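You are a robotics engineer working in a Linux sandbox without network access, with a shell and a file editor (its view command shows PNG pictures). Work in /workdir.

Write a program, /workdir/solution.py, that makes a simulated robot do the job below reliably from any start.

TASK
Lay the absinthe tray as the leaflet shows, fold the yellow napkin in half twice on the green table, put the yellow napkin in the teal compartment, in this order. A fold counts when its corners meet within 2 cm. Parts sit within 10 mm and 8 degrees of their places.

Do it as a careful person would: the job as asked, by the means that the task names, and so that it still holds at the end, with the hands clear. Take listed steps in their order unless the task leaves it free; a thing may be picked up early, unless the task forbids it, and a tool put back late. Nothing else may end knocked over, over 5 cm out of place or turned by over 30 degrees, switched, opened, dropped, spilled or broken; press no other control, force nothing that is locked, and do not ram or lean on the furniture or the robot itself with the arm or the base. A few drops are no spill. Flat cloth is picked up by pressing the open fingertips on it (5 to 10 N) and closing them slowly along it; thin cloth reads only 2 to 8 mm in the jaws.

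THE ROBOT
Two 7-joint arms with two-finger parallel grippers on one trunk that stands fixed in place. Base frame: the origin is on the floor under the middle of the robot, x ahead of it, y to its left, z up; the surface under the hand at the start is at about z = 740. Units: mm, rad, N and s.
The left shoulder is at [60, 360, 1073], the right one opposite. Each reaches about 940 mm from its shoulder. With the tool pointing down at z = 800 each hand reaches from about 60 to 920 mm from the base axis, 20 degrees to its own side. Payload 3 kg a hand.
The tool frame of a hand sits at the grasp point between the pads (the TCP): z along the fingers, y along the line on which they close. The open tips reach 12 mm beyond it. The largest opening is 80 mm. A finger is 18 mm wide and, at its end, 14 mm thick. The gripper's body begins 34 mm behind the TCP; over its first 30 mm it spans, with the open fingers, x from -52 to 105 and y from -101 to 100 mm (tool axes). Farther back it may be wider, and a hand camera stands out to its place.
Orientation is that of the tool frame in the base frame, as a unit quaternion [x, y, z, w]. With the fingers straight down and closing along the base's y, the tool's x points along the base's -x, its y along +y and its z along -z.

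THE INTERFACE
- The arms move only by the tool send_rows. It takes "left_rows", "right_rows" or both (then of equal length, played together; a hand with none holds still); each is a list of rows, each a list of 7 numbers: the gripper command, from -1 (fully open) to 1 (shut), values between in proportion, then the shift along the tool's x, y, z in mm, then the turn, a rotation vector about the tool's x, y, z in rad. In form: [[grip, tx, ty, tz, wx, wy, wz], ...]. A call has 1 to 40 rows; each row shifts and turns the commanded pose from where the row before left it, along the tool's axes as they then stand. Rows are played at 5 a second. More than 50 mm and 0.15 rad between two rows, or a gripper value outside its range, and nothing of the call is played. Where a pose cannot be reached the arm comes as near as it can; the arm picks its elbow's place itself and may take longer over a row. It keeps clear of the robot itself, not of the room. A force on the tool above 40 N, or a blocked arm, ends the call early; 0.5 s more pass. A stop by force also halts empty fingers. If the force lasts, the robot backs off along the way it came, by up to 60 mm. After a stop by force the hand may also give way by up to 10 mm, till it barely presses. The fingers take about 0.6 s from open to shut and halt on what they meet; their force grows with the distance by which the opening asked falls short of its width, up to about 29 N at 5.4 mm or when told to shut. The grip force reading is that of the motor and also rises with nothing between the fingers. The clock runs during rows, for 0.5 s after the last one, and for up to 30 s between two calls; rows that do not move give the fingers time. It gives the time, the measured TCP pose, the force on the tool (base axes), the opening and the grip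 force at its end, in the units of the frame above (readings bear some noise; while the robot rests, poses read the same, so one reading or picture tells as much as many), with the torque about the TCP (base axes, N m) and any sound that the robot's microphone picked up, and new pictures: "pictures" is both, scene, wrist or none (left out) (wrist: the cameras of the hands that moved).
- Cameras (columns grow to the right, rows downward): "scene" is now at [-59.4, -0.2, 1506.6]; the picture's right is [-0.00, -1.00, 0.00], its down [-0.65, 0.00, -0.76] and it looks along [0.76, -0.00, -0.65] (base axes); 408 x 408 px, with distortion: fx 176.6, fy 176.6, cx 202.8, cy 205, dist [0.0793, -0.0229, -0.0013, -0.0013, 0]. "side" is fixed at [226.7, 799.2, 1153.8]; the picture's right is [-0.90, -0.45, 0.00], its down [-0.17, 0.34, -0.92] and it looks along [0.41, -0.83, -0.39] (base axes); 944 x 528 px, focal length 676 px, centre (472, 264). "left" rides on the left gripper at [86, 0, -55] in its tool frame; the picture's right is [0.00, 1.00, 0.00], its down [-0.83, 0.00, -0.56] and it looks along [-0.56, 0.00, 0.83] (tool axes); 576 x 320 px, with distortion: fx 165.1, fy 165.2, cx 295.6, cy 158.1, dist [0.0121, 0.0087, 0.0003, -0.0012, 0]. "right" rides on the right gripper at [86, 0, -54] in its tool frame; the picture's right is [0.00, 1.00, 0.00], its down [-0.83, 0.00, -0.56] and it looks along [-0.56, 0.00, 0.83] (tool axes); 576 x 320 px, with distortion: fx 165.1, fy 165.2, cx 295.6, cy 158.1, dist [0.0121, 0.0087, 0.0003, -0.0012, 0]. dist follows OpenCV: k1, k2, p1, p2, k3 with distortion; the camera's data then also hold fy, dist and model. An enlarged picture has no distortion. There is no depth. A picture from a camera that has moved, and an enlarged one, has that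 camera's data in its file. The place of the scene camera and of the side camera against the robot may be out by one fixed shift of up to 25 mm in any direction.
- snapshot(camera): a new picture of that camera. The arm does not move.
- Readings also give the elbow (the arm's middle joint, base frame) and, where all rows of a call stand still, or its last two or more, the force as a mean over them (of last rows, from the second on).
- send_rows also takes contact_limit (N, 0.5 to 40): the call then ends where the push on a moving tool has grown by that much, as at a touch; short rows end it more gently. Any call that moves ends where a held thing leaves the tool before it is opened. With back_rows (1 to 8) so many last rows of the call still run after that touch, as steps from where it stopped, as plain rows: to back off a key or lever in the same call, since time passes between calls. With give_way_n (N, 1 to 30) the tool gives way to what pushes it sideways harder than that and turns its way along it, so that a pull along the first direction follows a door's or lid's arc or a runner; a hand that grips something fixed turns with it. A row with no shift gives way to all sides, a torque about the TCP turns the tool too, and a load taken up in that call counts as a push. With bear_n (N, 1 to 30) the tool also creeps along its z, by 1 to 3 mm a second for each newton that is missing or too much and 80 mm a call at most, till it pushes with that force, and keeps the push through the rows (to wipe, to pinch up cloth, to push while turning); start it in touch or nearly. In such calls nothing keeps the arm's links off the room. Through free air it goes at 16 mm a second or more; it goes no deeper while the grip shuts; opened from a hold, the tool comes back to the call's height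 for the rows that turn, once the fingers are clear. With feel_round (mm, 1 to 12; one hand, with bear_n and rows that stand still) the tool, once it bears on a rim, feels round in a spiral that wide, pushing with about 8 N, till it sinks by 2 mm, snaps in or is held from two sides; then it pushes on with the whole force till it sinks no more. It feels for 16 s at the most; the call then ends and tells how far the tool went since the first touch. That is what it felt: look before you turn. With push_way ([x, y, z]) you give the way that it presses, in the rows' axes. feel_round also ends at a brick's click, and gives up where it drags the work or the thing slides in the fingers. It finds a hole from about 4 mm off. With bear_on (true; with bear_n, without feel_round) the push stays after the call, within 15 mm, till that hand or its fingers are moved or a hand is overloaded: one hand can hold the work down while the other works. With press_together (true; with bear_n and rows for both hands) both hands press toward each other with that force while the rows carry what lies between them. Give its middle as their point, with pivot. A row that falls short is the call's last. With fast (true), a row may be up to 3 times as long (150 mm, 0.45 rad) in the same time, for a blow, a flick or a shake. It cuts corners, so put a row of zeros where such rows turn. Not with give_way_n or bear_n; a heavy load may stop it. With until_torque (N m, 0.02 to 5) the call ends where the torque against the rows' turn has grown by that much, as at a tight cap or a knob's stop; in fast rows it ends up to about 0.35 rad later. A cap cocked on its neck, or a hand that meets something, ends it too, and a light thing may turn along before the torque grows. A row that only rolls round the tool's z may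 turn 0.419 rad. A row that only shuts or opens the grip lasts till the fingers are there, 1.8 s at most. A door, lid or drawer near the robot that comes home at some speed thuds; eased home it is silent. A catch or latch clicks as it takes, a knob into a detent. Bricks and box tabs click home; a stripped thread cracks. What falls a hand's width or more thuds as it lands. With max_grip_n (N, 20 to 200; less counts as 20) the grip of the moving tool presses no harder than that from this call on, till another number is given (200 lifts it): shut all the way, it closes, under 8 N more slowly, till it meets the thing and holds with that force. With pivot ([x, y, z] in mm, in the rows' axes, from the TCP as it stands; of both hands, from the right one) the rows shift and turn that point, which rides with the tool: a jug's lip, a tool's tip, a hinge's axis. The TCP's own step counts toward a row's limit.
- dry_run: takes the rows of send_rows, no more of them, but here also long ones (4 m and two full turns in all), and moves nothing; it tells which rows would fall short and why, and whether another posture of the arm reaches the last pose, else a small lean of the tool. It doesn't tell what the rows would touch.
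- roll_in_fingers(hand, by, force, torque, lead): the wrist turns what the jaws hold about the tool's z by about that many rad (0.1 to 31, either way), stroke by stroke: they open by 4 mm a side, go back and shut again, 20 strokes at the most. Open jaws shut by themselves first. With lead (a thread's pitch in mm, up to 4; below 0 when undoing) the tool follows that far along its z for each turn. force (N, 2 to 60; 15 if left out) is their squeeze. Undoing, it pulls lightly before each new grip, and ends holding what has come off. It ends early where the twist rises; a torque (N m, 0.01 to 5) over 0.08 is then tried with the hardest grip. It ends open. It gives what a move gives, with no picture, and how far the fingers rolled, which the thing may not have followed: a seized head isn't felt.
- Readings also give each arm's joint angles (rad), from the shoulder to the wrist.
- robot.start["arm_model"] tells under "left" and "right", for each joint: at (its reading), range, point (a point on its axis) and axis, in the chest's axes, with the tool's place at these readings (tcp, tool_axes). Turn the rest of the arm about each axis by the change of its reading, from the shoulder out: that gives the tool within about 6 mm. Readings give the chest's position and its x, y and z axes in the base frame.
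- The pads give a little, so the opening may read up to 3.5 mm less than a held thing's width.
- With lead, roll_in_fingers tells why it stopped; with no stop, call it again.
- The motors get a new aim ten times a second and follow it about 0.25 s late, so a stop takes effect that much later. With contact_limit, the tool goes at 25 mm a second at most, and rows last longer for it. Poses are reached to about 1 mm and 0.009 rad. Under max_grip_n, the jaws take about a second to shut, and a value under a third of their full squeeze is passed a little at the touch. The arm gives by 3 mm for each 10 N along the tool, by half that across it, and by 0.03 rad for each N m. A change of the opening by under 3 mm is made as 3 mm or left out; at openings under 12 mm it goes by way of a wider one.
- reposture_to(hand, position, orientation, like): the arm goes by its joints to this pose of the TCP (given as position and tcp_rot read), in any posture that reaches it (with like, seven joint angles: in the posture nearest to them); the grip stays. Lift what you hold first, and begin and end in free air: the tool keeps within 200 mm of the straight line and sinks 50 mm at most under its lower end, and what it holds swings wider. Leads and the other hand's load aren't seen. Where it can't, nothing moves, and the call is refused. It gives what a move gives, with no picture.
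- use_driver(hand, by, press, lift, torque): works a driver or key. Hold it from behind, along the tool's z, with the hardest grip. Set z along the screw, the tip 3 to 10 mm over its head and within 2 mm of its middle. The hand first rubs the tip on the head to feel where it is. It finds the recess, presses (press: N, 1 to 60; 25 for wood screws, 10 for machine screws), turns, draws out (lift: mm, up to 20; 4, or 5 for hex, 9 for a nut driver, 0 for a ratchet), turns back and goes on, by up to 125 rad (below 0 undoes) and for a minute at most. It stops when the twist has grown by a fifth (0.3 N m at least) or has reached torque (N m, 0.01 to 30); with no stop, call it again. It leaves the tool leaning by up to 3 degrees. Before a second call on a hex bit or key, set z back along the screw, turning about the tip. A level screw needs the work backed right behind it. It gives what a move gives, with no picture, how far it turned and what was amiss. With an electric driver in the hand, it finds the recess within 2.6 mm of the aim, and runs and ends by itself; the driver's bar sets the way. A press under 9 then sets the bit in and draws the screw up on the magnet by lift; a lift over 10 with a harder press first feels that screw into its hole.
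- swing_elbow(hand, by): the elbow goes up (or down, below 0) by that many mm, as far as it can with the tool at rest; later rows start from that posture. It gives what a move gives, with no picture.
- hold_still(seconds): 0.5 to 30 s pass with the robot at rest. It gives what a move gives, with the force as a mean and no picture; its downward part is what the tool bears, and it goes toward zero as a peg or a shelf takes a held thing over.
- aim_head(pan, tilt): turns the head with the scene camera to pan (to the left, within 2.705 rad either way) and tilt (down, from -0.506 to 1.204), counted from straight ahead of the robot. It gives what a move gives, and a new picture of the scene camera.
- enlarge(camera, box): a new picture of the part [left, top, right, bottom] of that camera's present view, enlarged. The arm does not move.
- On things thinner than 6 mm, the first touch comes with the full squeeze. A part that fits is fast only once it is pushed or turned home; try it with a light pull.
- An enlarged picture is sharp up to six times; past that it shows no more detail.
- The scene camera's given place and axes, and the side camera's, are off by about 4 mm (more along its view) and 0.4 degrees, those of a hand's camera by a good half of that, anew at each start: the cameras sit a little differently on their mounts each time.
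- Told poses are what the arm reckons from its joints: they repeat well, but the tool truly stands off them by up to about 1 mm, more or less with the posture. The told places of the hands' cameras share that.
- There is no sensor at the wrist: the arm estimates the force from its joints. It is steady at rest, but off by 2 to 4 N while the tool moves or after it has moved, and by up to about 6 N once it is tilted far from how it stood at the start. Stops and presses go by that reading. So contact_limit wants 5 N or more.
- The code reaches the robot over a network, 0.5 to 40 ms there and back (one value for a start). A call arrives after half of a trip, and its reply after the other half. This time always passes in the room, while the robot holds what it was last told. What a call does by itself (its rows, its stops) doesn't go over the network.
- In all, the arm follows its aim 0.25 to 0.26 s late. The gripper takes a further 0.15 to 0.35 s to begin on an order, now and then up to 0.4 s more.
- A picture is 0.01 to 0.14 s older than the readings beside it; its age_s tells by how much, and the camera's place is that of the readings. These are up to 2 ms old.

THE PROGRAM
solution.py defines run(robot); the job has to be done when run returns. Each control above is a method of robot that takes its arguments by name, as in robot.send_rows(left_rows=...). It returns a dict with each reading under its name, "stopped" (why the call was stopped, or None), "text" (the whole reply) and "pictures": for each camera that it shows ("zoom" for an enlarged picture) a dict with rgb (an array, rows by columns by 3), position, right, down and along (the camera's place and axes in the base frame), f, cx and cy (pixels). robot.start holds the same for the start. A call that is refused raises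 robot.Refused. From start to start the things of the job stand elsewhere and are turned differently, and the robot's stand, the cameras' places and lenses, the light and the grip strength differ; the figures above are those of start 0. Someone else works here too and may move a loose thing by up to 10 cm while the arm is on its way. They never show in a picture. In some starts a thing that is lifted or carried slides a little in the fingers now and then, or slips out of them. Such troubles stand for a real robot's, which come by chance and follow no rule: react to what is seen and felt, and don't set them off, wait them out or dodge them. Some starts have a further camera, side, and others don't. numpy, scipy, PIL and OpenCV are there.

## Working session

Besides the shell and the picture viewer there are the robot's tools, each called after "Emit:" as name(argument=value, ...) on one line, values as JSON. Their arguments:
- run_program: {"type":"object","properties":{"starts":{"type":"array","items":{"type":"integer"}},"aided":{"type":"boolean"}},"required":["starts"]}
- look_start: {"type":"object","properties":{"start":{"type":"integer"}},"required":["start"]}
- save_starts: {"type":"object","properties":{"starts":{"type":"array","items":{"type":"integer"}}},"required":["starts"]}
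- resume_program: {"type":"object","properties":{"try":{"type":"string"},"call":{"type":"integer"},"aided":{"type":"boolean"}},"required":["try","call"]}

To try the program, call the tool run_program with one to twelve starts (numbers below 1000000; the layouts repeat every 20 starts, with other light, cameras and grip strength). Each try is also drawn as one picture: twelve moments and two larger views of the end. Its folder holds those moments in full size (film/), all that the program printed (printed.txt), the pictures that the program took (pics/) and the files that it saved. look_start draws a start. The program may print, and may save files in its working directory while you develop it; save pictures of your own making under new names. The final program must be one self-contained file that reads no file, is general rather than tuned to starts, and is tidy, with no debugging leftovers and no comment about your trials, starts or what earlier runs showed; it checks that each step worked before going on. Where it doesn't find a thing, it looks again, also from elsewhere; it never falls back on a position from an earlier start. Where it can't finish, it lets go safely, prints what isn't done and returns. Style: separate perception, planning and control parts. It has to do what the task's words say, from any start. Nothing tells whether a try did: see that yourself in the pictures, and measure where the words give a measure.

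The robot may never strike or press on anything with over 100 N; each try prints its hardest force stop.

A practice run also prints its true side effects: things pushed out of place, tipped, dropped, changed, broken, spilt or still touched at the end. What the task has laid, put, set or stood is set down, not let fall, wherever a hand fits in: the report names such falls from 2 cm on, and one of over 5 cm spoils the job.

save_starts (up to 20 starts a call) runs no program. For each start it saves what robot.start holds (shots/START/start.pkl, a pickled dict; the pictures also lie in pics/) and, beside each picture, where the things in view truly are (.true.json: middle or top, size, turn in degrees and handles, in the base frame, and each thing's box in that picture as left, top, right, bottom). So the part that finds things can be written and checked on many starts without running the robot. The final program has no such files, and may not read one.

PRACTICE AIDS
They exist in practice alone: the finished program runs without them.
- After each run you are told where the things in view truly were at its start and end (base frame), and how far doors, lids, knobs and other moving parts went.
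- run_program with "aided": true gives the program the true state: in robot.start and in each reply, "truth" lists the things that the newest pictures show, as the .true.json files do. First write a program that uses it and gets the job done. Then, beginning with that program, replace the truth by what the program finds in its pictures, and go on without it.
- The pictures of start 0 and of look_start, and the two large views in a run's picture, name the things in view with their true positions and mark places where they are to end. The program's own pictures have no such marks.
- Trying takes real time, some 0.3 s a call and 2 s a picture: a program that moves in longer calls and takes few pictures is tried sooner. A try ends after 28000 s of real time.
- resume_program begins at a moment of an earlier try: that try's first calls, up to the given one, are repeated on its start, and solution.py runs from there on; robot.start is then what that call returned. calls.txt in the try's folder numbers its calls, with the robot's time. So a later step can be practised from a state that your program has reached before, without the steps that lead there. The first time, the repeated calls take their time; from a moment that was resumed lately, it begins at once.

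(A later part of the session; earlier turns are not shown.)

```bash
cd /workdir; cat src/2_perception.py
```

```text
# ======================================================================== perception

Layer = namedtuple('Layer', 'z lines colour weight', defaults=(None, 1))
Match = namedtuple('Match', 'fit frame')

# Tints are log(red / green), log(blue / green) and log(green), counted from those of the table.
COLOURS = {
    'green': ((0, 0, -0.1), (0.2, 0.2, 1.2)),
    'yellow': ((0.45, -0.88, 0.35), (0.3, 0.55, 1.3)),
    'white': ((0.28, 0.17, 0.9), (0.2, 0.2, 0.7)),
    'paper': ((0.28, 0.13, 0.6), (0.2, 0.2, 0.7)),
    'wood': ((0.56, -0.19, 0.2), (0.22, 0.22, 0.9)),
    'teal': ((-0.42, 0.33, 0), (0.3, 0.25, 1)),
    'steel': ((0.25, 0.15, 0.4), (0.3, 0.22, 2.5)),
}


def circle(radius, x=0, y=0):
    return (ring(radius, 0, 36)[[*range(36), 0], :2] + [x, y]).tolist()


def mirrored(half):
    """A closed outline from its half at positive y, given with x falling."""
    return [*half, *[(x, -y) for x, y in reversed(half)], half[0]]


def box(length, width, x=0, y=0):
    return np.add(mirrored([(length, width), (-length, width)]), [x, y]).tolist()


SPOON_OUTLINE = mirrored([(75.5, 0), (60, 10.8), (18, 19.6), (13, 19.6), (7, 17.6), (-10.5, 6),
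                          (-11, 4.1), (-71, 5.9), (-75.5, 2.5)])
RINGS = [circle(58.2, *LARGE_RING[:2]), circle(30.5, *SMALL_RING[:2])]

# What a camera above sees of each thing: level lines, counterclockwise round their colour.
MODELS = {
    'table': [Layer(0, [[(-8.7, 400), (-8.7, -400)]], 'green')],
    'leaflet': [Layer(1, [[(0, 210), (0, -210)]], 'paper'),
                Layer(9, [[(10, 210), (0, 210)], [(0, -210), (10, -210)]], 'paper', 0.5)],
    'tray': [Layer(6, [box(99, 98, *COMPARTMENT[:2])], 'teal', 0.5), Layer(6, RINGS, None, 2),
             Layer(21, [box(106, 171)])],
    'rest': [Layer(6, [box(120, 25)], 'wood')],
    'saucer': [Layer(15, [circle(50)], 'white'), Layer(18.5, [circle(53.8)])],
    'carafe': [Layer(107.5, [circle(11.6)], 'wood'), Layer(50, [circle(27)], None, 0.5),
               Layer(1, [circle(26.5)], None, 0.5)],
    'spoon': [Layer(2, [SPOON_OUTLINE], 'steel')],
    'cube': [Layer(16, [box(8, 8)], 'white'), Layer(16, [box(8, 8)]), Layer(0, [box(8, 8)])],
    'glass': [Layer(127.3, [circle(36.4)], None, 2), Layer(102, [circle(33.4)]),
              Layer(47, [circle(19.8)]), Layer(3, [circle(32.3)])],
}
EDGE = [Layer(0, [[(-8.7, 80), (-8.7, -80)]], 'green')]
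HULLS = {'leaflet': [(x, y, 1.75 * x) for x in (0, 150) for y in (-212, 212)],
         'saucer': ring(52, 15, 24)}
CELL = {'table': 3, 'leaflet': 5, 'tray': 6, 'rest': 5, 'saucer': 3, 'spoon': 3}  # else 2 mm
GOOD_FIT = {'table': 0.4, 'leaflet': 0.5, 'tray': 0.55, 'rest': 0.45, 'saucer': 0.5, 'carafe': 0.3,
            'spoon': 0.34, 'cube': 0.36, 'glass': 0.22}
PAD_CORNER = (8.1, 50.0, -4.9)  # of an open finger, where it is nearest to the camera
FINGER_OUTLINES = [[(-1, 13), (15, 13), (15, -8), (-1, -8)], [(7, -5), (17, -5), (34, -36), (14, -36)]]
PAD_EDGES = [(-13, -7.4), (0, 0), (0, -1.5), (10, -7.3)]  # as seen from 100 mm


def likeness(colour, tints):
    middle, spread = np.float32(COLOURS[colour])
    apart = (tints - middle) / spread
    return np.clip(2 - 1.5 * np.sqrt(np.einsum('ijk,ijk->ij', apart, apart)), 0, 1)


class Patch:
    """A level grid of square cells; its rows run along x and its columns along y."""

    def __init__(self, centre, reach, cell):
        self.half = np.ceil(np.broadcast_to(reach, 2) / cell).astype(int)
        self.origin, self.cell = np.asarray(centre)[:3] - [*self.half * cell, 0], cell
        self.size = tuple((2 * self.half[::-1] + 1).tolist())

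    def points(self, rows, columns):
        return self.origin + self.cell * np.stack([rows, columns, 0 * rows], axis=-1)


class View:
    """A picture without distortion, and the camera that took it."""

    def __init__(self, picture, place, axes):
        self.place, self.axes = np.asarray(place, float), axes
        f, cx, cy = picture['f'], picture['cx'] - 0.5, picture['cy'] - 0.5
        self.lens = np.array([[f, 0, cx], [0, f, cy], [0, 0, 1]])
        red, green, blue = np.log(picture['rgb'].astype('f4') + 6).transpose(2, 0, 1)
        self.tints = cv2.GaussianBlur(np.dstack([red - green, blue - green, green]), (0, 0), 0.7)
        self.clear = np.ones(green.shape, 'f4')

    def pixels(self, points):
        seen = (points - self.place) @ self.axes.T @ self.lens.T
        return seen[..., :2] / np.maximum(seen[..., 2:], 1)

    def rays(self, pixels):
        pixels = np.concatenate([pixels, np.ones_like(pixels[..., :1])], axis=-1)
        return pixels @ np.linalg.inv(self.lens).T @ self.axes

    def box(self, point, span):
        """The part of the picture, in its own proportions, that shows a span round a point."""
        size = np.array(self.clear.shape[::-1])
        depth = (point - self.place) @ self.axes[2]
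        half = size / 2 * np.clip(span * self.lens[0, 0] / depth / size[1], 1 / 6, 1)
        middle = np.clip(self.pixels(point), half, size - half)
        return [*middle - half, *middle + half]

    def hide(self, points):
        """Leaves out what lies behind the hull of the points."""
        hull = cv2.convexHull(np.clip(self.pixels(points), -1e4, 1e4).astype('i4'))
        cv2.fillConvexPoly(self.clear, hull, 0)

    def cross_out(self, name, frame):
        """Leaves out a thing that has been found, lest its edges pass for another's."""
        if name in HULLS:
            self.hide(placed(frame, HULLS[name]))
        for layer in MODELS[name]:
            for line in layer.lines:
                pixels = self.pixels(placed(frame, [(x, y, layer.z) for x, y in line]))
                cv2.polylines(self.clear, [np.clip(pixels, -1e4, 1e4).astype('i4')], False, 0, 5)

    def table_tint(self):
        red, blue, _ = self.tints.transpose(2, 0, 1)
        return self.tints[(red < -0.08) & (red > -0.45) & (blue < -0.15) & (blue > -0.6)]

    def plan(self, image, patch):
        """An image of this view laid onto a patch, and where the view covers it."""
        cells = np.column_stack([(0, patch.cell, 0), (patch.cell, 0, 0), patch.origin - self.place])
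        mapping = self.lens @ self.axes @ cells
        flags = cv2.INTER_LINEAR | cv2.WARP_INVERSE_MAP
        return (cv2.warpPerspective(image, mapping, patch.size, None, flags, cv2.BORDER_REPLICATE),
                cv2.warpPerspective(self.clear, mapping, patch.size, None, flags))

    def evidence(self, patch, colour):
        """Per cell: the doubled direction of any edge there, however faint, and the colour."""
        distance = abs(self.place[2] - patch.origin[2])
        fine = int(np.clip(round(patch.cell * self.lens[0, 0] / distance / 1.3), 1, 4))
        middle = patch.points(*patch.half)
        finer = Patch(middle, (patch.half * fine + fine // 2 - 0.01) * patch.cell / fine,
                      patch.cell / fine)
        tints, clear = self.plan(self.tints, finer)
        dx, dy = (cv2.Sobel(tints, -1, *order, scale=1 / 8) for order in ((0, 1), (1, 0)))
        xx, yy, xy = (np.einsum('ijk,ijk->ij', a, b) for a, b in ((dx, dx), (dy, dy), (dx, dy)))
        layers = np.dstack([xx - yy, 2 * xy, xx + yy, clear])
        layers = cv2.GaussianBlur(cv2.resize(layers, patch.size, interpolation=cv2.INTER_AREA),
                                  (0, 0), 0.7)
        clear = (layers[..., 3:] > 0.95).astype('f4')
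        if not clear.any():
            return 0, clear
        edges = layers[..., :2] / (layers[..., 2:3] + 4 * np.median(layers[..., 2:3][clear > 0]))
        shade = (cv2.resize(likeness(colour, tints), patch.size, interpolation=cv2.INTER_AREA)
                 if colour else 0 * clear)
        return np.dstack([edges, shade]) * clear, clear


def extent(layer):
    return np.linalg.norm(np.concatenate(layer.lines), axis=1).max()


def templates(layer, yaws, cell, half):
    """For each yaw, the evidence that a layer should leave, as weights per cell."""
    pieces = []
    for line in layer.lines:
        corners = np.array(line) @ [1, 1j] / cell
        counts = np.ceil(2 * np.abs(np.diff(corners))).astype(int)
        pieces.append(np.append(corners[0], divided(corners, counts)))
    middles = np.concatenate([(piece[1:] + piece[:-1]) / 2 for piece in pieces])
    steps = np.concatenate([np.diff(piece) for piece in pieces])
    shares = layer.weight * np.abs(steps) / np.abs(steps).sum()
    for turn in np.exp(1j * yaws):
        points, outward = middles * turn + half * (1 + 1j), -1j * turn * steps / np.abs(steps)
        marks = [(0, points, (outward ** 2).real), (1, points, (outward ** 2).imag)]
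        if layer.colour:
            marks += [(2, points - side * outward * max(1, 2 / cell), side) for side in (1, -1)]
        weights = np.zeros((2 * half + 1, 2 * half + 1, 3), 'f4')
        for kind, at, value in marks:
            np.add.at(weights, (np.rint(at.real).astype(int), np.rint(at.imag).astype(int), kind),
                      value * shares)
        yield weights


def search(model, views, frame, reach, turns, cell):
    """Where near a frame, and in which of the turns from it, a model fits the views best."""
    yaws, reach = frame[3] + np.asarray(turns, float), np.ceil(np.broadcast_to(reach, 2) / cell)
    fits = np.zeros((len(yaws), *(2 * reach + 1).astype(int)), 'f4')
    for layer in model:
        half = int((extent(layer) + 2) / cell) + 3
        patch = Patch(frame[:3] + UP * layer.z, (reach + half - 0.01) * cell, cell)
        found, cover = map(sum, zip(*(view.evidence(patch, layer.colour) for view in views)))
        found = np.zeros(3, 'f4') + found / np.maximum(cover, 1)
        for fit, weights in zip(fits, templates(layer, yaws, cell, half)):
            fit += cv2.matchTemplate(found, weights, cv2.TM_CCORR)
    fits /= sum(layer.weight * (2 if layer.colour else 1) for layer in model)
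    peak = np.array(np.unravel_index(fits.argmax(), fits.shape))
    low = np.maximum(peak - 3, 0)
    near = fits[tuple(slice(a, b + 4) for a, b in zip(low, peak))]
    turn, *cells = low + ndimage.center_of_mass(np.maximum(near - fits.max() * 0.9, 1e-9))
    return Match(float(fits.max()), np.array([*frame[:2] + (cells - reach) * cell, frame[2],
                                              np.interp(turn, range(len(yaws)), yaws)]))


def locate(name, views, frame, reach, swing):
    """The best match for a thing within a reach and a turn of a frame, coarse and then fine."""
    model, cell = MODELS[name], CELL.get(name, 2)
    swing = min(swing, math.pi / SYMMETRY.get(name, 1)) * (SYMMETRY.get(name) != 24)
    for cell in (cell, cell / 4):
        step = 1.2 * cell / max(map(extent, model))
        count = math.ceil(swing / step)
        match = search(model, views, frame, reach, step * np.arange(-count, count + 1), cell)
        frame, reach, swing = match.frame, np.minimum(reach, 2 * cell), min(swing, step)
    return match


def napkin_outline(views, centre, reach, cell=0.5):
    """The points round the largest yellow area near a centre and at its height."""
    patch = Patch(centre, reach, cell)
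    plans = [view.plan(likeness('yellow', view.tints), patch) for view in views]
    vote = sum((yellow - 0.5) * clear for yellow, clear in plans)
    mask = (cv2.GaussianBlur(vote, (0, 0), 1.3) > 0.01).astype('u1')
    contours = cv2.findContours(mask, cv2.RETR_EXTERNAL, cv2.CHAIN_APPROX_NONE)[0]
    if not any(cv2.contourArea(contour) * cell ** 2 > 1500 for contour in contours):
        return None
    columns, rows = max(contours, key=cv2.contourArea)[:, 0].T
    return patch.points(rows, columns)


def area(outline):
    return cv2.contourArea(outline[:, :2].astype('f4'))


def farthest(outline, way):
    """The tip of an outline in a direction."""
    along = outline @ heading(way)
    middle = outline[along > along.max() - 2].mean(axis=0)
    return middle + heading(way) * (along.max() - middle @ heading(way))


def corners_of(outline, way=0.0):
    """Near left, near right, far right and far left, looking along a way."""
    return np.array([farthest(outline, way + turn * DEG) for turn in (135, -135, -45, 45)])


class Camera:
    """The head's camera."""

    def __init__(self, robot, name):
        self.robot, self.name = robot, name
        self.whole, self.tint = robot.start['pictures'][name], np.zeros(3, 'f4')

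    def shoot(self, box):
        return self.robot.enlarge(camera=self.name, box=list(map(float, box)))['pictures']['zoom']

    def view(self, picture):
        view = View(picture, picture['position'],
                    np.array([picture['right'], picture['down'], picture['along']]))
        view.tints -= self.tint
        return view

    def look(self, point, span):
        return self.view(self.shoot(self.view(self.whole).box(point, span)))

    def balance(self, views):
        """Counts all tints from that of the table in these views."""
        self.tint = np.median(np.concatenate([view.table_tint() for view in views]), axis=0)


class HandCamera(Camera):
    """A hand's camera. Its mount is a little off, so it is measured against the fingers."""

    def __init__(self, robot, arms, hand):
        super().__init__(robot, hand)
        told, pose = super().view(self.whole), arms.pose(hand)
        self.arms, self.axes = arms, told.axes @ tool_axes(pose)
        self.place = (told.place - pose[:3]) @ tool_axes(pose)

    def calibrate(self, pictures):
        """Takes pictures in which the open fingers stand before changing ground."""
        views = [View(picture, 100 * UP, np.array([[0, 1, 0], [1, 0, 0], -UP]))
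                 for picture in pictures]
        self.balance(views)
        ends = []
        for side in (1, -1):
            model = [Layer(0, [np.multiply(PAD_EDGES, (1, side))])]
            corner = search(model, views, np.array([44, 60 * side, 0, 0]), 9, [0], 0.4).frame
            ends.append(np.array([corner[1], corner[0], 100]))
        middle = (ends[0] + ends[1]) * PAD_CORNER[1] / (ends[0][0] - ends[1][0])
        self.place = np.multiply(PAD_CORNER, (1, 0, 1)) - middle @ self.axes

    def stance(self):
        return self.arms.pose(self.name), self.arms.opening(self.name)

    def view(self, picture, stance=None):
        """The view in a pose and with an opening, less the hand itself and the horizon."""
        pose, opening = stance or self.stance()
        axes = tool_axes(pose)
        view = View(picture, pose[:3] + axes @ self.place, self.axes @ axes.T)
        view.tints -= self.tint
        for side, outline in itertools.product((1, -1), FINGER_OUTLINES):
            corners = [(x, (opening / 2 + y) * side, z) for x in (-12, 12) for y, z in outline]
            view.hide(pose[:3] + corners @ axes.T)
        view.hide(pose[:3] + lattice((-900, 16), (-900, 900), (-35,)) @ axes.T)
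        grid = np.dstack(np.meshgrid(*map(np.arange, view.clear.shape[::-1]))).astype('f4')
        view.clear *= view.rays(grid)[..., 2] < -0.1
        return view


class Eyes:
    """Keeps the scene, a dict of frames by name, and measures the napkin."""

    def __init__(self, robot, arms):
        self.cameras = {hand: HandCamera(robot, arms, hand) for hand in HANDS}
        self.head = Camera(robot, 'scene')
        self.scene, self.napkin, self.shots = {}, None, {hand: [] for hand in HANDS}

    def glance(self, near):
        """Takes each hand's picture of the table under it, and one of what lies nearer."""
        for hand, camera in self.cameras.items():
            column = camera.whole['cx']
            for top in (2, 102) if near else (102,):
                picture = camera.shoot((column - 180, top, column + 180, top + 200))
                self.shots[hand].append((picture, camera.stance()))

    def take_stock(self, laid):
        """Finds all but the laid parts in the glances taken; returns the names that it missed."""
        views, missed = [], []
        for hand, camera in self.cameras.items():
            shots, self.shots[hand] = self.shots[hand], []
            if not self.scene:
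                camera.calibrate([picture for picture, _ in shots[1:]])
            views += [camera.view(*shot) for shot in shots]
        outline = napkin_outline(views, np.array([600, 0, TABLE + 1]), (450, 650), 2)
        if outline is None:
            missed.append('napkin')
        else:
            self.napkin = corners_of(outline)
        for name in MODELS:
            settled = name in laid or (name == 'table' and name in self.scene)
            if not settled and not self.recognise(name, views):
                missed.append(name)
                continue
            for view in views:
                view.cross_out(name, self.scene[name])
        return missed

    def recognise(self, name, views):
        """Looks for a thing where it was last, and then everywhere."""
        known = self.scene.get(name)
        if known is not None and self.confirm(name, views, known, 12):
            if np.all(np.abs(self.scene[name] - known) < (5, 5, 1, 2 * DEG)):
                self.scene[name] = known  # it may have been measured from nearer by
            return True
        front = self.scene.get('table', [370])[0]
        if name == 'table':
            searches = [((front, 0, TABLE), (220, 0), 0)]
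        else:
            searches = [((front + 350, 0, TABLE), (350, 700), 0.25 if name == 'leaflet' else 4)]
        if name == 'spoon' and 'rest' in self.scene:
            searches.append((self.scene['rest'][:3] + UP * HEIGHT['rest'], 60, 4))
        match = max((locate(name, views, np.append(middle, 0), reach, swing)
                     for middle, reach, swing in searches), key=lambda match: match.fit)
        if name in PARTS and match.frame[2] == TABLE:
            match = locate(name, views, shifted(match.frame, UP * self.footing(match.frame)), 8, 0.1)
        return self.accept(name, match, lenient=True)

    def footing(self, frame):
        """How far the tray's floor raises a part that lies in that place."""
        _, _, length, width, _, floor = SOLIDS['tray'][0]
        x, y, _ = seen_from(self.scene.get('tray', np.zeros(4)), frame[:3])
        return floor * (abs(x) < length and abs(y) < width)

    def look(self, hand, point, span):
        return self.cameras[hand].look(point, span)

    def look_at(self, hand, name, span):
        return self.look(hand, self.scene[name][:3] + UP * HEIGHT[name], span)

    def accept(self, name, match, lenient):
        good = match.fit > GOOD_FIT[name] * (0.7 if lenient else 1)
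        if good:
            self.scene[name] = match.frame
        return good

    def confirm(self, name, views, frame, reach, swing=0.2, lenient=False):
        """Notes where a thing is, if it is seen within reach of a frame."""
        return self.accept(name, locate(name, views, frame, reach, swing), lenient)

    def has_moved(self, hand, name):
        """Whether a thing fits a hand's view clearly better elsewhere than where it was."""
        views, frame = [self.look(hand, self.scene[name][:3], 1000)], self.scene[name]
        here, best = locate(name, views, frame, 6, 0.04), locate(name, views, frame, 110, 0.3)
        return best.fit > max(here.fit + 0.12, 0.6 * GOOD_FIT[name])

    def outline(self, hand, point, span):
        outline = napkin_outline([self.look(hand, point, span)], point, 0.65 * span)
        if outline is None:
            raise Trouble('the napkin is not in sight')
        return outline

    def corner(self, hand, point, way):
        """The napkin's corner that points a given way, from near by."""
        return farthest(self.outline(hand, point, 160), way)

    def measure_edge(self, hand, point):
        """Notes exactly where the table's front edge is, which passes near the point."""
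        match = search(EDGE, [self.look(hand, point, 200)], np.append(point, 0), (25, 0), [0], 1)
        if match.fit < 0.5:
            raise Trouble('the edge of the table is not in sight')
        self.scene['table'] = match.frame

    def lying(self, hand, folds):
        """The outline of the napkin, if it covers what so many folds leave of it."""
        outline = self.outline(hand, self.napkin.mean(axis=0), 440 - 50 * folds)
        share = area(outline) * 2 ** folds / NAPKIN_SIDE ** 2
        if abs(share - 1) > 0.1 + 0.05 * folds:
            raise Trouble(f'the napkin is not seen lying {FOLDED[folds]}')
        self.napkin = corners_of(outline)
        return outline

    def napkin_sides(self):
        """The corners of the open napkin, each seen by the hand that stands over its side."""
        corners = self.napkin.copy()
        for hand, side in zip(HANDS, ([0, 3], [1, 2])):
            corners[side] = corners_of(self.outline(hand, corners[side].mean(axis=0), 280))[side]
        if np.abs(corners - self.napkin).max() > 12:
            raise Trouble('the napkin has moved')
        return corners

    def strip_end(self, expected):
        """The frame at the far left corner of the once folded napkin, x along that."""
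        left, right = (self.corner(hand, placed(expected, (0, y, 2)), expected[3] + turn * DEG)
                       for hand, y, turn in zip(HANDS, (0, -NAPKIN_SIDE / 2), (45, -45)))
        return np.array([*left[:2], TABLE, bearing(left - right) - math.pi / 2])

    def nearest_tip(self, point):
        """The napkin's corner that is nearest to the robot, as the head sees it."""
        view = self.head.look(point, 150)
        if not self.head.tint.any():
            self.head.balance([view])
            view.tints -= self.head.tint
        outline = napkin_outline([view], point, 110)
        return point if outline is None else farthest(outline, math.pi)

    def folded_napkin(self, hand, way):
        """The loose corners, which point about that way, and the closed one, from its sides."""
        outline = self.lying(hand, 2)
        loose = farthest(outline, way)
        frame = np.append(loose, bearing(outline.mean(axis=0) - loose))
        local = seen_from(frame, outline)
        cuts = [local[np.abs(local[:, 0] - x) < 3, 1] for x in (130, 145, 160)]
        if not all(map(len, cuts)):
            raise Trouble('the folded napkin is not seen square')
        left, right = np.mean([(cut.max(), cut.min()) for cut in cuts], axis=0)
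        self.napkin = corners_of(outline, way + 45 * DEG)
        return loose, placed(frame, (145 + (left - right) / 2, (left + right) / 2, 0))

    def napkin_in_tray(self, hand):
        frame = placed(self.scene['tray'], (*COMPARTMENT, 0))
        outline = seen_from(frame, self.outline(hand, frame[:3] + UP * 4, 330))
        within = np.abs(outline[:, :2]).max(axis=1) < 104
        return within.mean() > 0.85 and 0.18 < area(outline) / NAPKIN_SIDE ** 2 < 0.3
```

```bash
cd /workdir; cat src/3_planning.py src/3b_cloth_planning.py
```

```text
# ======================================================================== planning

Grip = namedtuple('Grip', 'opening release narrowest widest')
Transfer = namedtuple('Transfer', 'cost name hand grasp release spin spot')

GRIPS = {
    'carafe': Grip(60, 56, 20, 34),
    'saucer': Grip(30, 20, 1.5, 12),
    'glass': Grip(80, 80, 60, 76),
    'spoon': Grip(30, 24, 5, 15),
    'cube': Grip(36, 26, 11, 21),
}
SPOON_TAPER = 0.055
IMPOSSIBLE = 1000.0

HAND_BODY = np.concatenate([
    lattice((-28, 0, 28), np.linspace(-102, 102, 13), (-34,)),
    lattice((-30, 30), np.linspace(-102, 102, 9), (-70, -115)),
    lattice((0,), (-102, 106), (-70, -120)),
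    lattice((74, 109), (-14, 14), (-48, -80)),
    lattice((55,), (0,), (-75,)),
    lattice((-37, 37), (-88,), (-150,)),
    ring(46, -145, 8), ring(50, -180, 8)])
WRIST_RADIUS = 70
UPPER_ARM, FOREARM = 326.6, 392.8


def finger_points(opening):
    half = opening / 2
    side = np.concatenate([lattice((-9, 9), np.linspace(half, half + 14, 5), (12,)),
                           lattice((-9, 9), (half + 15,), (-6,)),
                           lattice((-10, 10), (half + 26,), (-28,))])
    return np.concatenate([side, side * [1, -1, 1]])


def outline_points(name):
    """Points round the foot of a part's prisms, in its own frame."""
    return np.concatenate([
        (lattice((-length, 0, length), (-width, width), (0,))[:, None]
         + ring(rounding, 0, 12) + [x, y, 0]).reshape(-1, 3).round(1)
        for x, y, length, width, rounding, _ in SOLIDS[name]])


def load_points(name, held):
    """The same points in the frame of a tool that has the given pose in the part's frame."""
    return (outline_points(name) - held[:3]) @ tool_axes(held)


def wrist_centres(hand, poses):
    along = tool_axes(poses)[..., 2]
    hub = poses[..., :3] - 207 * along
    inward = shoulder(hand) - hub
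    inward -= along * np.sum(inward * along, axis=-1, keepdims=True)
    return hub + 88 * inward / np.linalg.norm(inward, axis=-1, keepdims=True)


def penalty(room, least, ample):
    """Nothing with ample room, growing as the room shrinks, prohibitive below the least."""
    return 4 * (np.maximum(0, ample - room) / (ample - least)) ** 2 + IMPOSSIBLE * (room < least)


def strain(hand, poses):
    """The cost of poses near the limits of the arm, taken with its elbow up."""
    arm = wrist_centres(hand, poses) - shoulder(hand)
    stretch = np.linalg.norm(arm, axis=-1)
    twist = np.abs(wrist_twist(hand, poses))
    cosine = (FOREARM ** 2 + stretch ** 2 - UPPER_ARM ** 2) / (2 * FOREARM * stretch)
    forearm_dip = np.arccos(np.minimum(cosine, 1)) - np.arcsin(arm[..., 2] / stretch) + 12 * DEG
    along = tool_axes(poses)[..., 2]
    outward = np.sum(along[..., :2] * arm[..., :2], axis=-1) / np.hypot(arm[..., 0], arm[..., 1])
    bend = np.arctan2(-along[..., 2], outward) - forearm_dip
    return (penalty(719 - stretch, 4, 30) + penalty(stretch, 218, 280) + penalty(bend, -0.45, 0.05)
            + penalty(164 * DEG - twist, 8 * DEG, 40 * DEG) + 0.1 * twist)


def within_reach(hand, pose):
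    """The pose, leaned toward the shoulder or away from it no more than the arm needs."""
    away = bearing(pose[:3] - shoulder(hand)) - pose[3]
    inward = 1 if distance(pose, shoulder(hand)) > 450 else -1
    for lean in np.arange(0, 36, 4) * DEG * inward:
        leaned = wound(hand, pose + lean * np.array([0, 0, 0, 0, math.cos(away), -math.sin(away)]))
        if 230 < np.linalg.norm(wrist_centres(hand, leaned) - shoulder(hand)) < 705:
            break
    return leaned


def pinch_pose(point, depth, yaw=0.0, pitch=0.0, roll=0.0):
    """The pose whose pads hold the point so far beyond the TCP."""
    pose = pose_at(point, yaw, pitch, roll)
    return shifted(pose, -depth * tool_axes(pose)[:, 2])


def grasps(name, on_rest, to_table):
    """The ways to hold a part: pose to take it, pose to let it go (in its frame), and cost."""
    if name == 'saucer':
        # Held by its sloping wall it hangs askew, so the hand leans out to level it.
        for side, pitch, roll in itertools.product((1, -1), (0, -12, 12), (36, 29, 22)):
            take = pinch_pose((0, 48 * side, 10), 12, 0, pitch * DEG, 22 * DEG * side)
            sin, cos, askew = math.sin(roll * DEG), math.cos(roll * DEG), (51 - roll) * DEG
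            height = 52.9 * cos - 28.2 * sin + 37 * math.sin(askew) + 9 * math.cos(askew)
            leave = pose_at((take[0], 54 * side, height), 0, pitch * DEG, roll * DEG * side)
            yield take, leave, abs(pitch) / 4 + (36 - roll) / 4
        return
    point, depth, tip_gap = {'carafe': ((0, 0, 92), 0, 0), 'glass': ((0, 0, 118), 0, 0),
                             'spoon': ((-40, 0, 2), 7.5, 1), 'cube': ((0, 0, 10), 5, 3)}[name]
    for yaw in (math.pi, 0) if name == 'spoon' else (0,):
        for pitch in np.array([0, 10, -10, 20, -20, 28, -28]) * DEG:
            deep = pinch_pose(point, depth, yaw, pitch)
            lowest = tip_gap + 12 * math.cos(pitch) + 9 * abs(math.sin(pitch))
            shallow = shifted(deep, UP * max(0, lowest - deep[2]))
            take, leave = deep if on_rest else shallow, shallow if to_table or not on_rest else deep
            yield take, leave, (pitch / (14 * DEG)) ** 2 + (name == 'spoon' and yaw == 0)


def spins(count):
    return np.arange(count) * 2 * math.pi / count


def spun(frame, spin):
    return np.asarray(frame) + [0, 0, 0, spin]


class Linkage:
    """The joints of one arm, which follows a path with the least motion of them."""

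    TWISTING = np.array([0, 0, 1, 0, 0.6, 0, 0])
    CAUTION = np.array([2.5, 1, 2.5, 0.2, 2.5, 1, 1])

    def __init__(self, hand, start):
        model, chest = start['arm_model'][hand], np.array(start['chest position'])
        self.hand, self.rest = hand, np.array(model['at'])
        self.points, self.tcp = model['point'] + chest, model['tcp'] + chest
        self.axes = np.array([unit(axis) for axis in model['axis']])
        self.tool, (self.low, self.high) = np.array(model['tool_axes']).T, np.array(model['range']).T

    def forward(self, angles):
        """The tool's place and axes, and the Jacobian (in metres)."""
        turn, shift, points, axes = np.eye(3), np.zeros(3), [], []
        joints = Rotation.from_rotvec(self.axes * (angles - self.rest)[:, None]).as_matrix()
        for point, axis, joint in zip(self.points, self.axes, joints):
            points.append(turn @ point + shift)
            axes.append(turn @ axis)
            shift, turn = shift + turn @ (point - joint @ point), turn @ joint
        tcp = turn @ self.tcp + shift
        return tcp, turn @ self.tool, np.hstack([np.cross(axes, tcp - points) / 1000, axes]).T

    def stepped(self, angles, place, axes):
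        """The angles one step nearer to a pose, and the way they can change under a still tool."""
        here, turned, jacobian = self.forward(angles)
        error = np.append((place - here) / 1000, cv2.Rodrigues(axes @ turned.T)[0])
        left, gains, right = np.linalg.svd(jacobian)
        step = error @ left * gains / (gains ** 2 + 1e-4) @ right[:6]
        return angles + step / max(1, np.abs(step).max() / 0.3), right[6]

    def unwinding(self, angles, place, axes):
        """The postures on the way to the least twisted one for a pose."""
        postures = []
        for _ in range(120):
            before, (angles, free) = angles, self.stepped(angles, place, axes)
            push = np.exp(4 * (angles - self.high)) - np.exp(4 * (self.low - angles))
            angles = angles - free * np.clip(0.4 * free @ (angles * self.TWISTING + 2 * push),
                                             -0.06, 0.06)
            postures.append(angles)
            if np.abs(angles - before).max() < 0.006:
                break
        return postures

    def natural(self, pose):
        way, side = bearing(pose[:3] - shoulder(self.hand)), SIDE[self.hand]
        guess = np.array([-side * way, 0.3, 0, 2.0, 0, 0.8, side * (pose[3] - way)])
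        return self.unwinding(guess, pose[:3], tool_axes(pose))[-1]

    def rehearsal(self, angles, path):
        """The cost of coming near the ends of the joints along a path."""
        path = np.array(path)
        path, leeway = divided(path, step_counts(path, 30, 0.1)), math.inf
        for pose, axes in zip(path, tool_axes(path)):
            for _ in range(2):
                angles, _ = self.stepped(angles, pose[:3], axes)
            room = np.minimum(angles - self.low, self.high - angles) / self.CAUTION
            leeway = min(leeway, room.min())
        return penalty(max(leeway, 0.04), 0.04, 0.3) + 40 * (leeway < 0.04)


class Planner:
    """Chooses grasps and routes among the things of the scene, a dict of frames by name."""

    def __init__(self, scene, linkages):
        self.scene, self.linkages = scene, linkages
        self.failures = []  # part, hand and yaw of each grasp that has led to trouble

    def places(self, name):
        """Where a part belongs, counted from the tray and from the part that bears it."""
        scene = self.scene
        places = placed(scene['tray'], [(*PLACES[name], 0)] * 2)
        if SUPPORT[name] != 'tray':
            seat = placed(scene[SUPPORT[name]], (BLADE_MIDDLE * (name == 'cube'), 0, 0))
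            places[1, :2] += (seat - placed(scene['tray'], PLACES['saucer']))[:2]
        return places

    def goal(self, name):
        return self.places(name).mean(axis=0)

    def misfit(self, name):
        """How far a part is from its place, as a share of what the task allows."""
        errors = self.scene[name] - self.places(name)
        turn = wrap(errors[0, 3], 2 * math.pi / SYMMETRY[name]) * (SYMMETRY[name] < 24)
        return max(np.linalg.norm(errors[:, :3], axis=1).max() / 10, abs(turn) / (8 * DEG))

    def doubt(self, name, hand, yaw):
        """The cost of a grasp like those that have failed."""
        return sum(3 for failure in self.failures
                   if failure[:2] == (name, hand) and abs(wrap(failure[2] - yaw)) < 30 * DEG)

    def prisms(self, points, skip):
        """For each prism near the points: their distances beside it and over its top."""
        low, high = points[..., :2].reshape(-1, 2).min(0), points[..., :2].reshape(-1, 2).max(0)
        for name, frame in self.scene.items():
            outside = np.linalg.norm(np.clip(frame[:2], low, high) - frame[:2])
            if name in skip or (outside > 400 and name != 'table'):
                continue
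            local = seen_from(frame, points)
            for x, y, length, width, rounding, top in SOLIDS[name]:
                dx, dy = np.abs(local[..., 0] - x) - length, np.abs(local[..., 1] - y) - width
                beside = (np.hypot(np.maximum(dx, 0), np.maximum(dy, 0))
                          + np.minimum(np.maximum(dx, dy), 0) - rounding)
                yield beside, local[..., 2] - top

    def gaps(self, points, skip=()):
        """For each prism near the points: their distances from it."""
        for beside, over in self.prisms(points, skip):
            yield (np.hypot(np.maximum(beside, 0), np.maximum(over, 0))
                   + np.minimum(np.maximum(beside, over), 0))

    @staticmethod
    def hand_points(hand, poses, tool_points):
        """The wrist, then the given points of the tool, at each of the poses."""
        points = poses[:, None, :3] + np.einsum('kij,nj->kni', tool_axes(poses), tool_points)
        return np.concatenate([wrist_centres(hand, poses)[:, None], points], axis=1)

    def crowding(self, hand, poses, opening, skip=()):
        """The cost of poses that bring the hand close to things."""
        points = self.hand_points(hand, poses, np.concatenate([HAND_BODY, finger_points(opening)]))
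        cost, body = np.zeros(len(poses)), len(HAND_BODY) + 1
        for gap in self.gaps(points, skip):
            gap[:, 0] -= WRIST_RADIUS
            cost += penalty(gap[:, :body].min(axis=1), 3, 28)
            cost += penalty(gap[:, body:].min(axis=1), -1, 7)
        return cost

    def best_spins(self, hand, frame, local, turns, opening, skip):
        """Costs and turns about a thing's axis for a pose in its frame: a few good, unlike ones."""
        poses = wound(hand, [placed(spun(frame, turn), local) for turn in turns])
        cost = np.maximum(strain(hand, poses), strain(hand, shifted(poses, UP * 60)))
        if cost.min() < IMPOSSIBLE:
            cost += self.crowding(hand, poses, opening, skip)
        chosen = []
        while cost.min() < IMPOSSIBLE and len(chosen) < 3:
            chosen.append((cost.min(), turns[cost.argmin()]))
            cost[np.abs(wrap(turns - chosen[-1][1])) < 40 * DEG] = IMPOSSIBLE
        return chosen

    def viewpoint(self, hand, point, yaw, height):
        """A pose from which the hand's camera looks at a point, if it can from straight above."""
        changes = lattice(spins(4), np.array([0, 17, 34]) * DEG, np.array([0, -15, 15]) * DEG)
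        poses = np.array([pose_at(point, *change + (yaw, -19 * DEG, 0)) for change in changes])
        sight = (86 - height * math.sin(19 * DEG), 0, height * math.cos(19 * DEG) - 55)
        poses = wound(hand, shifted(poses, -tool_axes(poses) @ sight))
        cost = strain(hand, poses) + self.crowding(hand, poses, 80)
        return poses[np.argmin(cost + 2 * (changes[:, 0] > 0) + 6 * np.abs(changes[:, 1:]).sum(1))]

    def release_pose(self, move, held):
        target = self.goal(move.name) if move.spot is None else move.spot
        return wound(move.hand, placed(spun(target, move.spin), held))

    @staticmethod
    def slid(move, widening):
        """The hold as it is now: the spoon's handle tapers, so the jaws tell how far that slid."""
        change = widening * (move.name == 'spoon')
        return shifted(move.release, (-change / SPOON_TAPER * (abs(change) > 0.5), 0, 0))

    def carrying_cost(self, move):
        linkage = self.linkages[move.hand]
        start = shifted(wound(move.hand, placed(self.scene[move.name], move.grasp)), UP * 50)
        end = self.release_pose(move, move.release)
        path = self.route(move.hand, start, shifted(end, UP * 35), linkage.natural(start), 30,
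                          load_points(move.name, move.release), (move.name,))
        return linkage.rehearsal(linkage.natural(start), [*path, end, shifted(end, UP * 90)])

    def transfer(self, name, spot=None, bound=IMPOSSIBLE):
        """The best way for one hand to bring a part to its goal, or to a spot on the table."""
        frame, grip, turns = self.scene[name], GRIPS[name], spins(SYMMETRY[name])
        target = self.goal(name) if spot is None else spot
        on_rest = name == 'spoon' and frame[2] > TABLE + 10
        ways, options, best = grasps(name, on_rest, spot is not None), [], None
        for hand, (take, leave, cost) in itertools.product(HANDS, ways):
            takes = self.best_spins(hand, frame, take, turns, grip.opening,
                                    (name, 'rest') if on_rest else (name,))
            leaves = takes and self.best_spins(hand, target, leave, turns, grip.release, (name,))
< truncated lines 301-303 >
...sp[3])
                options.append(Transfer(total, name, hand, grasp, leave, spin, spot))
        for option in sorted(options, key=lambda option: option.cost)[:12]:
            if option.cost < bound - 0.5:
                option = option._replace(cost=option.cost + self.carrying_cost(option))
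                if option.cost < bound:
                    best, bound = option, option.cost
        return best

    def free_spots(self, name, napkin):
        """Clear spots that both arms reach, the most promising first."""
        front, frame, goal = self.scene['table'][0], self.scene[name], self.goal(name)
        size = np.linalg.norm(outline_points(name), axis=1).max()
        spots = lattice(np.arange(front + size + 35, 760, 30), np.arange(-300, 301, 30), (TABLE,))
        cost = sum(np.linalg.norm(spots[:, :2] - end[:2], axis=1) for end in (frame, goal)) / 150
        for hand in HANDS:
            cost += penalty(830 - np.linalg.norm(spots[:, :2] - shoulder(hand)[:2], axis=1), 0, 90)
        for beside, over in self.prisms(spots, (name, 'table')):
            cost += penalty(beside - size, 8, 40 if over[0] > -30 else 110)
        inside = np.array([cv2.pointPolygonTest(napkin[:, :2].astype('f4'), tuple(spot[:2]), True)
                           for spot in spots])
        cost += 1.5 * (inside > 0) + 4 * (np.abs(inside) < size + 12)
        spots[:, 2] += inside > 0
        return [spots[i] for i in np.argsort(cost)[:4] if cost[i] < IMPOSSIBLE]

    def next_transfer(self, name, napkin):
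        """Straight to the goal if one hand does that with ease, else to where the other takes over."""
        best = self.transfer(name)
        if best and best.cost < 12:
            return best
        bound = best.cost - 6 if best else IMPOSSIBLE
        turns = spins(8) if name == 'spoon' else [self.scene['tray'][3]]
        for point, turn in itertools.product(self.free_spots(name, napkin), turns):
            spot = np.array([*point, turn])
            first = self.transfer(name, spot, bound)
            second = first and Planner({**self.scene, name: spot}, self.linkages).transfer(
                name, bound=bound - first.cost)
            if second:
                best, bound = first, first.cost + second.cost
        if best is None:
            raise Trouble(f'no way to bring the {name} to its place')
        return best

    def route(self, hand, start, goal, angles, opening, load=(), skip=()):
        """Poses from start to goal that keep the hand and its load (tool points) off all things.

        The load stays low, and over the bare table where it can.
        """
        tool = np.concatenate([HAND_BODY, finger_points(opening), np.reshape(load, (-1, 3))])
        middle, best = (start + goal) / 2, (math.inf, None)
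        detours = [np.zeros(3), *ring(90, 0, 6), *ring(190, 0, 8)]
        for detour, share in itertools.product(detours, (0.5, 0.1, 0.9)):
            via = shifted(middle, detour)
            via[3:] = start[3:] + share * (goal[3:] - start[3:])
            corners = np.array([start, via, goal])
            path = np.vstack([start, divided(corners, step_counts(corners, 30, 0.14))])
            rise, exposed = np.zeros(len(path)), np.zeros(len(path), bool)
            for beside, over in self.prisms(self.hand_points(hand, path, tool), skip):
                beside[:, 0] -= WRIST_RADIUS
                over[:, 0] -= WRIST_RADIUS
                rise = np.maximum(rise, np.where(beside < 24, 16 - over, 0).max(axis=1))
            if len(load):
                for beside, _ in self.prisms(self.hand_points(hand, path, load), (*skip, 'table')):
                    exposed |= beside[:, 1:].min(axis=1) < 12
            height = path[:, 2] + ndimage.maximum_filter1d(rise, 3)
            path[:, 2] = np.minimum(np.maximum.accumulate(height),
                                    np.maximum.accumulate(height[::-1])[::-1])
            climb = path[:, 2].max() - max(start[2], goal[2])
            effort = strain(hand, path).max() - strain(hand, np.array([start, goal])).max()
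            effort = max(0, effort) + 0.7 * max(0, exposed.sum() - 4)
            cost = len(path) * 0.3 + climb / (12 if len(load) else 40) + effort
            if cost < best[0]:
                path = np.vstack([path, goal])
                winding = self.linkages[hand].rehearsal(angles, [start, *path])
                best = min(best, (cost + winding, path), key=lambda option: option[0])
                if climb < 15 and effort + winding < 1:
                    break
        return best[1]


LEANS = [27, 22, 19, 16]
TUNE = dict(overhang=25, inset=9, aim=7.5, gap=10.5, stretch=1.5)


def pair_paths(frames, holds):
    """Both hands ride as one body: the paths of poses in its frame along a list of frames."""
    paths = {}
    for hand, hold in holds.items():
        path = np.array([placed(frame, hold) for frame in frames])
        path[:, 3] += wound(hand, path[0])[3] - path[0, 3]
        paths[hand] = list(path)
    return paths


class ClothPlanner:
    """Where the hands go for each fold, and for taking the folded napkin to the tray.

    For the first fold the crease is pinched at both ends and lifted till both halves hang. They
    are laid down so that one end of the strip overhangs the table's front edge. There both
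    layers can be taken by their faces and folded over. The napkin is then turned and pushed
    till its four corners overhang, and is carried by them, so that they cannot part.
    """

    FIRST_WAY = -90 * DEG
    FIRST_LAYING = [(-180, 0, 172, 0), (-180, 0, 150, 0), (-120, 0, 97, 0), (0, 0, 6, 0)]
    RAISING = [(-240, 75, 0), (-160, 92, 0), (-90, 75, -6)]  # fingertips' x, z and lean
    LOWERING = [(-20, 40, -10), (0, 8, -11)]
    PIVOT = (-156, -42)  # about which it turns, in the frame of its closed corner
    TRAY_LAYING = [(-185, 230, 0), (-185, 190, 0), (-140, 150, 0.3), (-50, 65, 0.7), (0, 24, 1),
                   (5, 84, 1)]  # x, z and share of the lean; the last one leaves the napkin
    HANGING = np.array([(x * width, y, z) for z, width in ((60, 70), (100, 108), (150, 60), (205, 0))
                        for x in (-1, 0, 1) for y in (-20, 20)], float)

    def __init__(self, planner):
        self.planner, self.scene = planner, planner.scene

    def hand_cost(self, paths, opening):
        cost = 0
        for hand, path in paths.items():
            path = np.array([path[0], *path])
            path = divided(path, step_counts(path, 30, 1))
            cost += (strain(hand, path) + self.planner.crowding(hand, path, opening, ('table',))).max()
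        return cost

    def cloth_cost(self, points, skip=('table',)):
        return sum(8 * (max(0, 35 - gap.min()) / 35) ** 2 for gap in self.planner.gaps(points, skip))

    @staticmethod
    def side_pinches(corners):
        """The frame of the first crease, and the hands on its ends."""
        near_left, near_right, far_right, far_left = corners
        way = bearing(far_left - near_left + far_right - near_right)
        frame = np.array([*corners.mean(axis=0)[:2], TABLE + 13, way])
        holds = {}
        for hand, middle in zip(HANDS, ((near_left + far_left) / 2, (near_right + far_right) / 2)):
            x, y, _ = seen_from(frame, middle)
            holds[hand] = pose_at((x, y - 20 * SIDE[hand], 0), -SIDE[hand] * math.pi / 2)
        return frame, holds

    def room_making(self, corners):
        """How far to the left the flat napkin has to slide for both hands to fit over its sides."""
        frame, holds = self.side_pinches(corners)
        slides = np.arange(-150, 151, 30)
        costs = [self.hand_cost(pair_paths([placed(frame, (0, slide, 0, 0))], holds), 60)
                 + self.cloth_cost(corners + [0, slide, 2]) * (slide != 0)
                 + 2 * (slide != 0) + abs(slide) / 100 for slide in slides]
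        if min(costs) >= IMPOSSIBLE:
            raise Unfinished('there is no room to take the napkin')
        return slides[np.argmin(costs)]

    def first_laying(self, holds, postures):
        """The frames along which the first fold is laid, where all that follows has most room."""
        front, options = self.scene['table'][0], []
        for y in range(-200, 141, 20):
            end = np.array([front + NAPKIN_SIDE / 2 + 1 - TUNE['overhang'], y, TABLE + 13, self.FIRST_WAY])
            cloth = placed(end, lattice(range(-200, 26, 25), range(-155, 156, 31), (-8,)))
            options.append((self.cloth_cost(cloth) + self.later_cost(y + 57) + abs(y + 70) / 100, end))
        bound, best = IMPOSSIBLE, None
        for cost, end in sorted(options, key=lambda option: option[0]):
            if cost < bound:
                frames = placed(end, self.FIRST_LAYING)
                paths = pair_paths(frames, holds)
                cost += self.hand_cost(paths, 30) + sum(
                    self.planner.linkages[hand].rehearsal(angles, [pose, *paths[hand]])
                    for hand, (pose, angles) in postures.items())
                if cost < bound:
                    bound, best = cost, frames
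        if best is None:
            raise Unfinished('there is no room to fold the napkin')
        return best

    def later_cost(self, y):
        """The cost of folding a strip that lies at this y once more, and of turning it."""
        end = np.array([self.scene['table'][0] + 278, y + 72, TABLE, 0])
        return (self.hand_cost(self.folding(end, 6, 128, [(-300, 60, 5)]), 80)
                + self.drawing(end)[0])

    def drawing(self, end):
        """The cost, and the frame to which the strip's far end is best drawn before the fold."""
        options = []
        for pull in range(0, 121, 30):
            drawn = placed(end, (-pull, 0, 0, 0))
            folding = self.folding(drawn, 6, 128, self.RAISING + self.LOWERING)
            turning = self.turning(drawn[:3], placed(drawn, (-150, -150, 0)))
            napkin = turning[-1][:3] + ring(106, -8, 12) - (91, 0, 0)
            options.append((self.hand_cost(folding, 70) + self.hand_cost({'left': turning[::3]}, 44)
                            + self.cloth_cost(napkin) + pull / 40, drawn))
        return min(options, key=lambda option: option[0])

    @staticmethod
    def folding(end, inset, spacing, waypoints):
        """Both hands' paths with the near end of the strip, given in the frame of its far end."""
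        return {hand: list(wound(hand, placed(end, [
            pinch_pose((x, -inset - spacing * (hand == 'right'), z), 12,
                       -side * math.pi / 2, 0, -side * lean * DEG) for x, z, lean in waypoints])))
                for hand, side in SIDE.items()}

    @staticmethod
    def astride(loose, closed, depth):
        """The pose in which the fingers stand on either side of the closed corner."""
        back = unit(closed - loose)
        return wound('left', pose_at((*(closed - depth * back)[:2], TABLE + 13.5), bearing(back)))

    def turning(self, loose, closed):
        """The arc on which they push it round till the loose corners point to the robot."""
        angle = bearing(closed - loose)
        pivot = np.append(placed((*closed, angle), (self.PIVOT[0], self.PIVOT[1] * -np.sign(angle), 0)), 0)
        hold = seen_from(pivot, self.astride(loose, closed, 15))
        return [placed(spun(pivot, turn), hold) for turn in np.linspace(0, -angle, 31)]

    @staticmethod
    def pushing(pose, loose, aim):
        """The next stride of that push: like a barrow, the napkin is steered from behind."""
        angle = bearing(pose[:3] - loose)
        stride = -min(40, loose[0] - aim) * heading(np.clip(2.5 * angle, -30 * DEG, 30 * DEG))
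        return wound('left', pose_at(pose[:3] + stride, angle)), loose + stride

    def edge_clamp(self, hand, tip, lean):
        """Paths that bring one finger under the corners that overhang the table, and shut on them."""
        front, side, wide = self.scene['table'][0], SIDE[hand], 80
        overhang, deep = front - tip[0], min(28, wide * math.sin(lean) - 9)
        out = max(8, overhang + 2 - deep * math.tan(lean))

        def lower_tip(before, z, opening):
            pose = pinch_pose((front - before, tip[1], TABLE + z), 12,
                              -side * math.pi / 2, 0, -side * lean)
            return np.append(shifted(pose, side * tool_axes(pose)[:, 1] * max(opening, 4) / 2), opening)

        under = lower_tip(max(out, overhang + 10), -deep, wide)
        above = shifted(under, (30, 0, 160))
        above[5] /= 2
        closing = [lower_tip(out, -deep, wide), lower_tip(max(6, out - 8), -0.35 * deep, wide),
                   lower_tip(8, 1, wide - 10), lower_tip(6, 6, 16), lower_tip(6, 6, 0)]
        return [above, shifted(under, UP * 50), under], closing

    @staticmethod
    def peeling(clamp, height):
        """From the clamp up and over the table, till the napkin hangs."""
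        return [shifted([*clamp[:5], clamp[5] * lean], by) for by, lean in (
            ((3, 0, 30), 1), ((40, 0, 110), 0.55), ((110, 0, 200), 0.15), ((150, 0, height), 0))]

    def tray_laying(self, skew):
        """The right hand's path along the best diagonal of the compartment.

        The layers lie smoothest if they leave the fingers bent as they came into them: with the
        same face up, and with the hand leaning as it did at the table's edge.
        """
        tray, linkage = self.scene['tray'], self.planner.linkages['right']
        bound, best = IMPOSSIBLE, None
        for face, lean, turn, diagonal in itertools.product(
                (1, -1), (16, 9, 0), (0, 9, -9), (45, 135, 225, 315)):
            cost = (16 - lean) / 8 + abs(turn) + 90 * (face < 0)
            if cost >= bound:
                continue
            way = tray[3] + (diagonal + turn) * DEG
            end = np.array([*placed(tray, COMPARTMENT) + 52 * heading(way) + UP * 14, way])
            yaw, roll = -face * (math.pi / 2 + skew), face * lean * DEG
            aside = 32 * skew * face  # taken askew, the napkin hangs to one side
            wanted = placed(end, [(x, aside, z, yaw, 0, share * roll)
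                                  for x, z, share in self.TRAY_LAYING])
            path = np.array([within_reach('right', pose) for pose in wanted])
            path[:, 3] = np.unwrap(path[:, 3])
            cloth = self.planner.hand_points('right', path[:2] * [1, 1, 1, 1, 0, 0], self.HANGING)
            lying = placed(end, lattice((-52,), (-106, 106), (20, 60)))
            cost += (self.hand_cost({'right': path}, 60) + 5 * np.abs(path - wanted)[:, 4:].max()
                     + 3 * self.cloth_cost(np.vstack([*cloth[:, 1:], lying]), ('table', 'tray')))
            if cost < bound:
                cost += linkage.rehearsal(linkage.natural(path[0]), path)
                if cost < bound:
                    bound, best = cost, list(path)
        if best is None:
            raise Trouble('no way to lay the napkin in the compartment')
        return best
```

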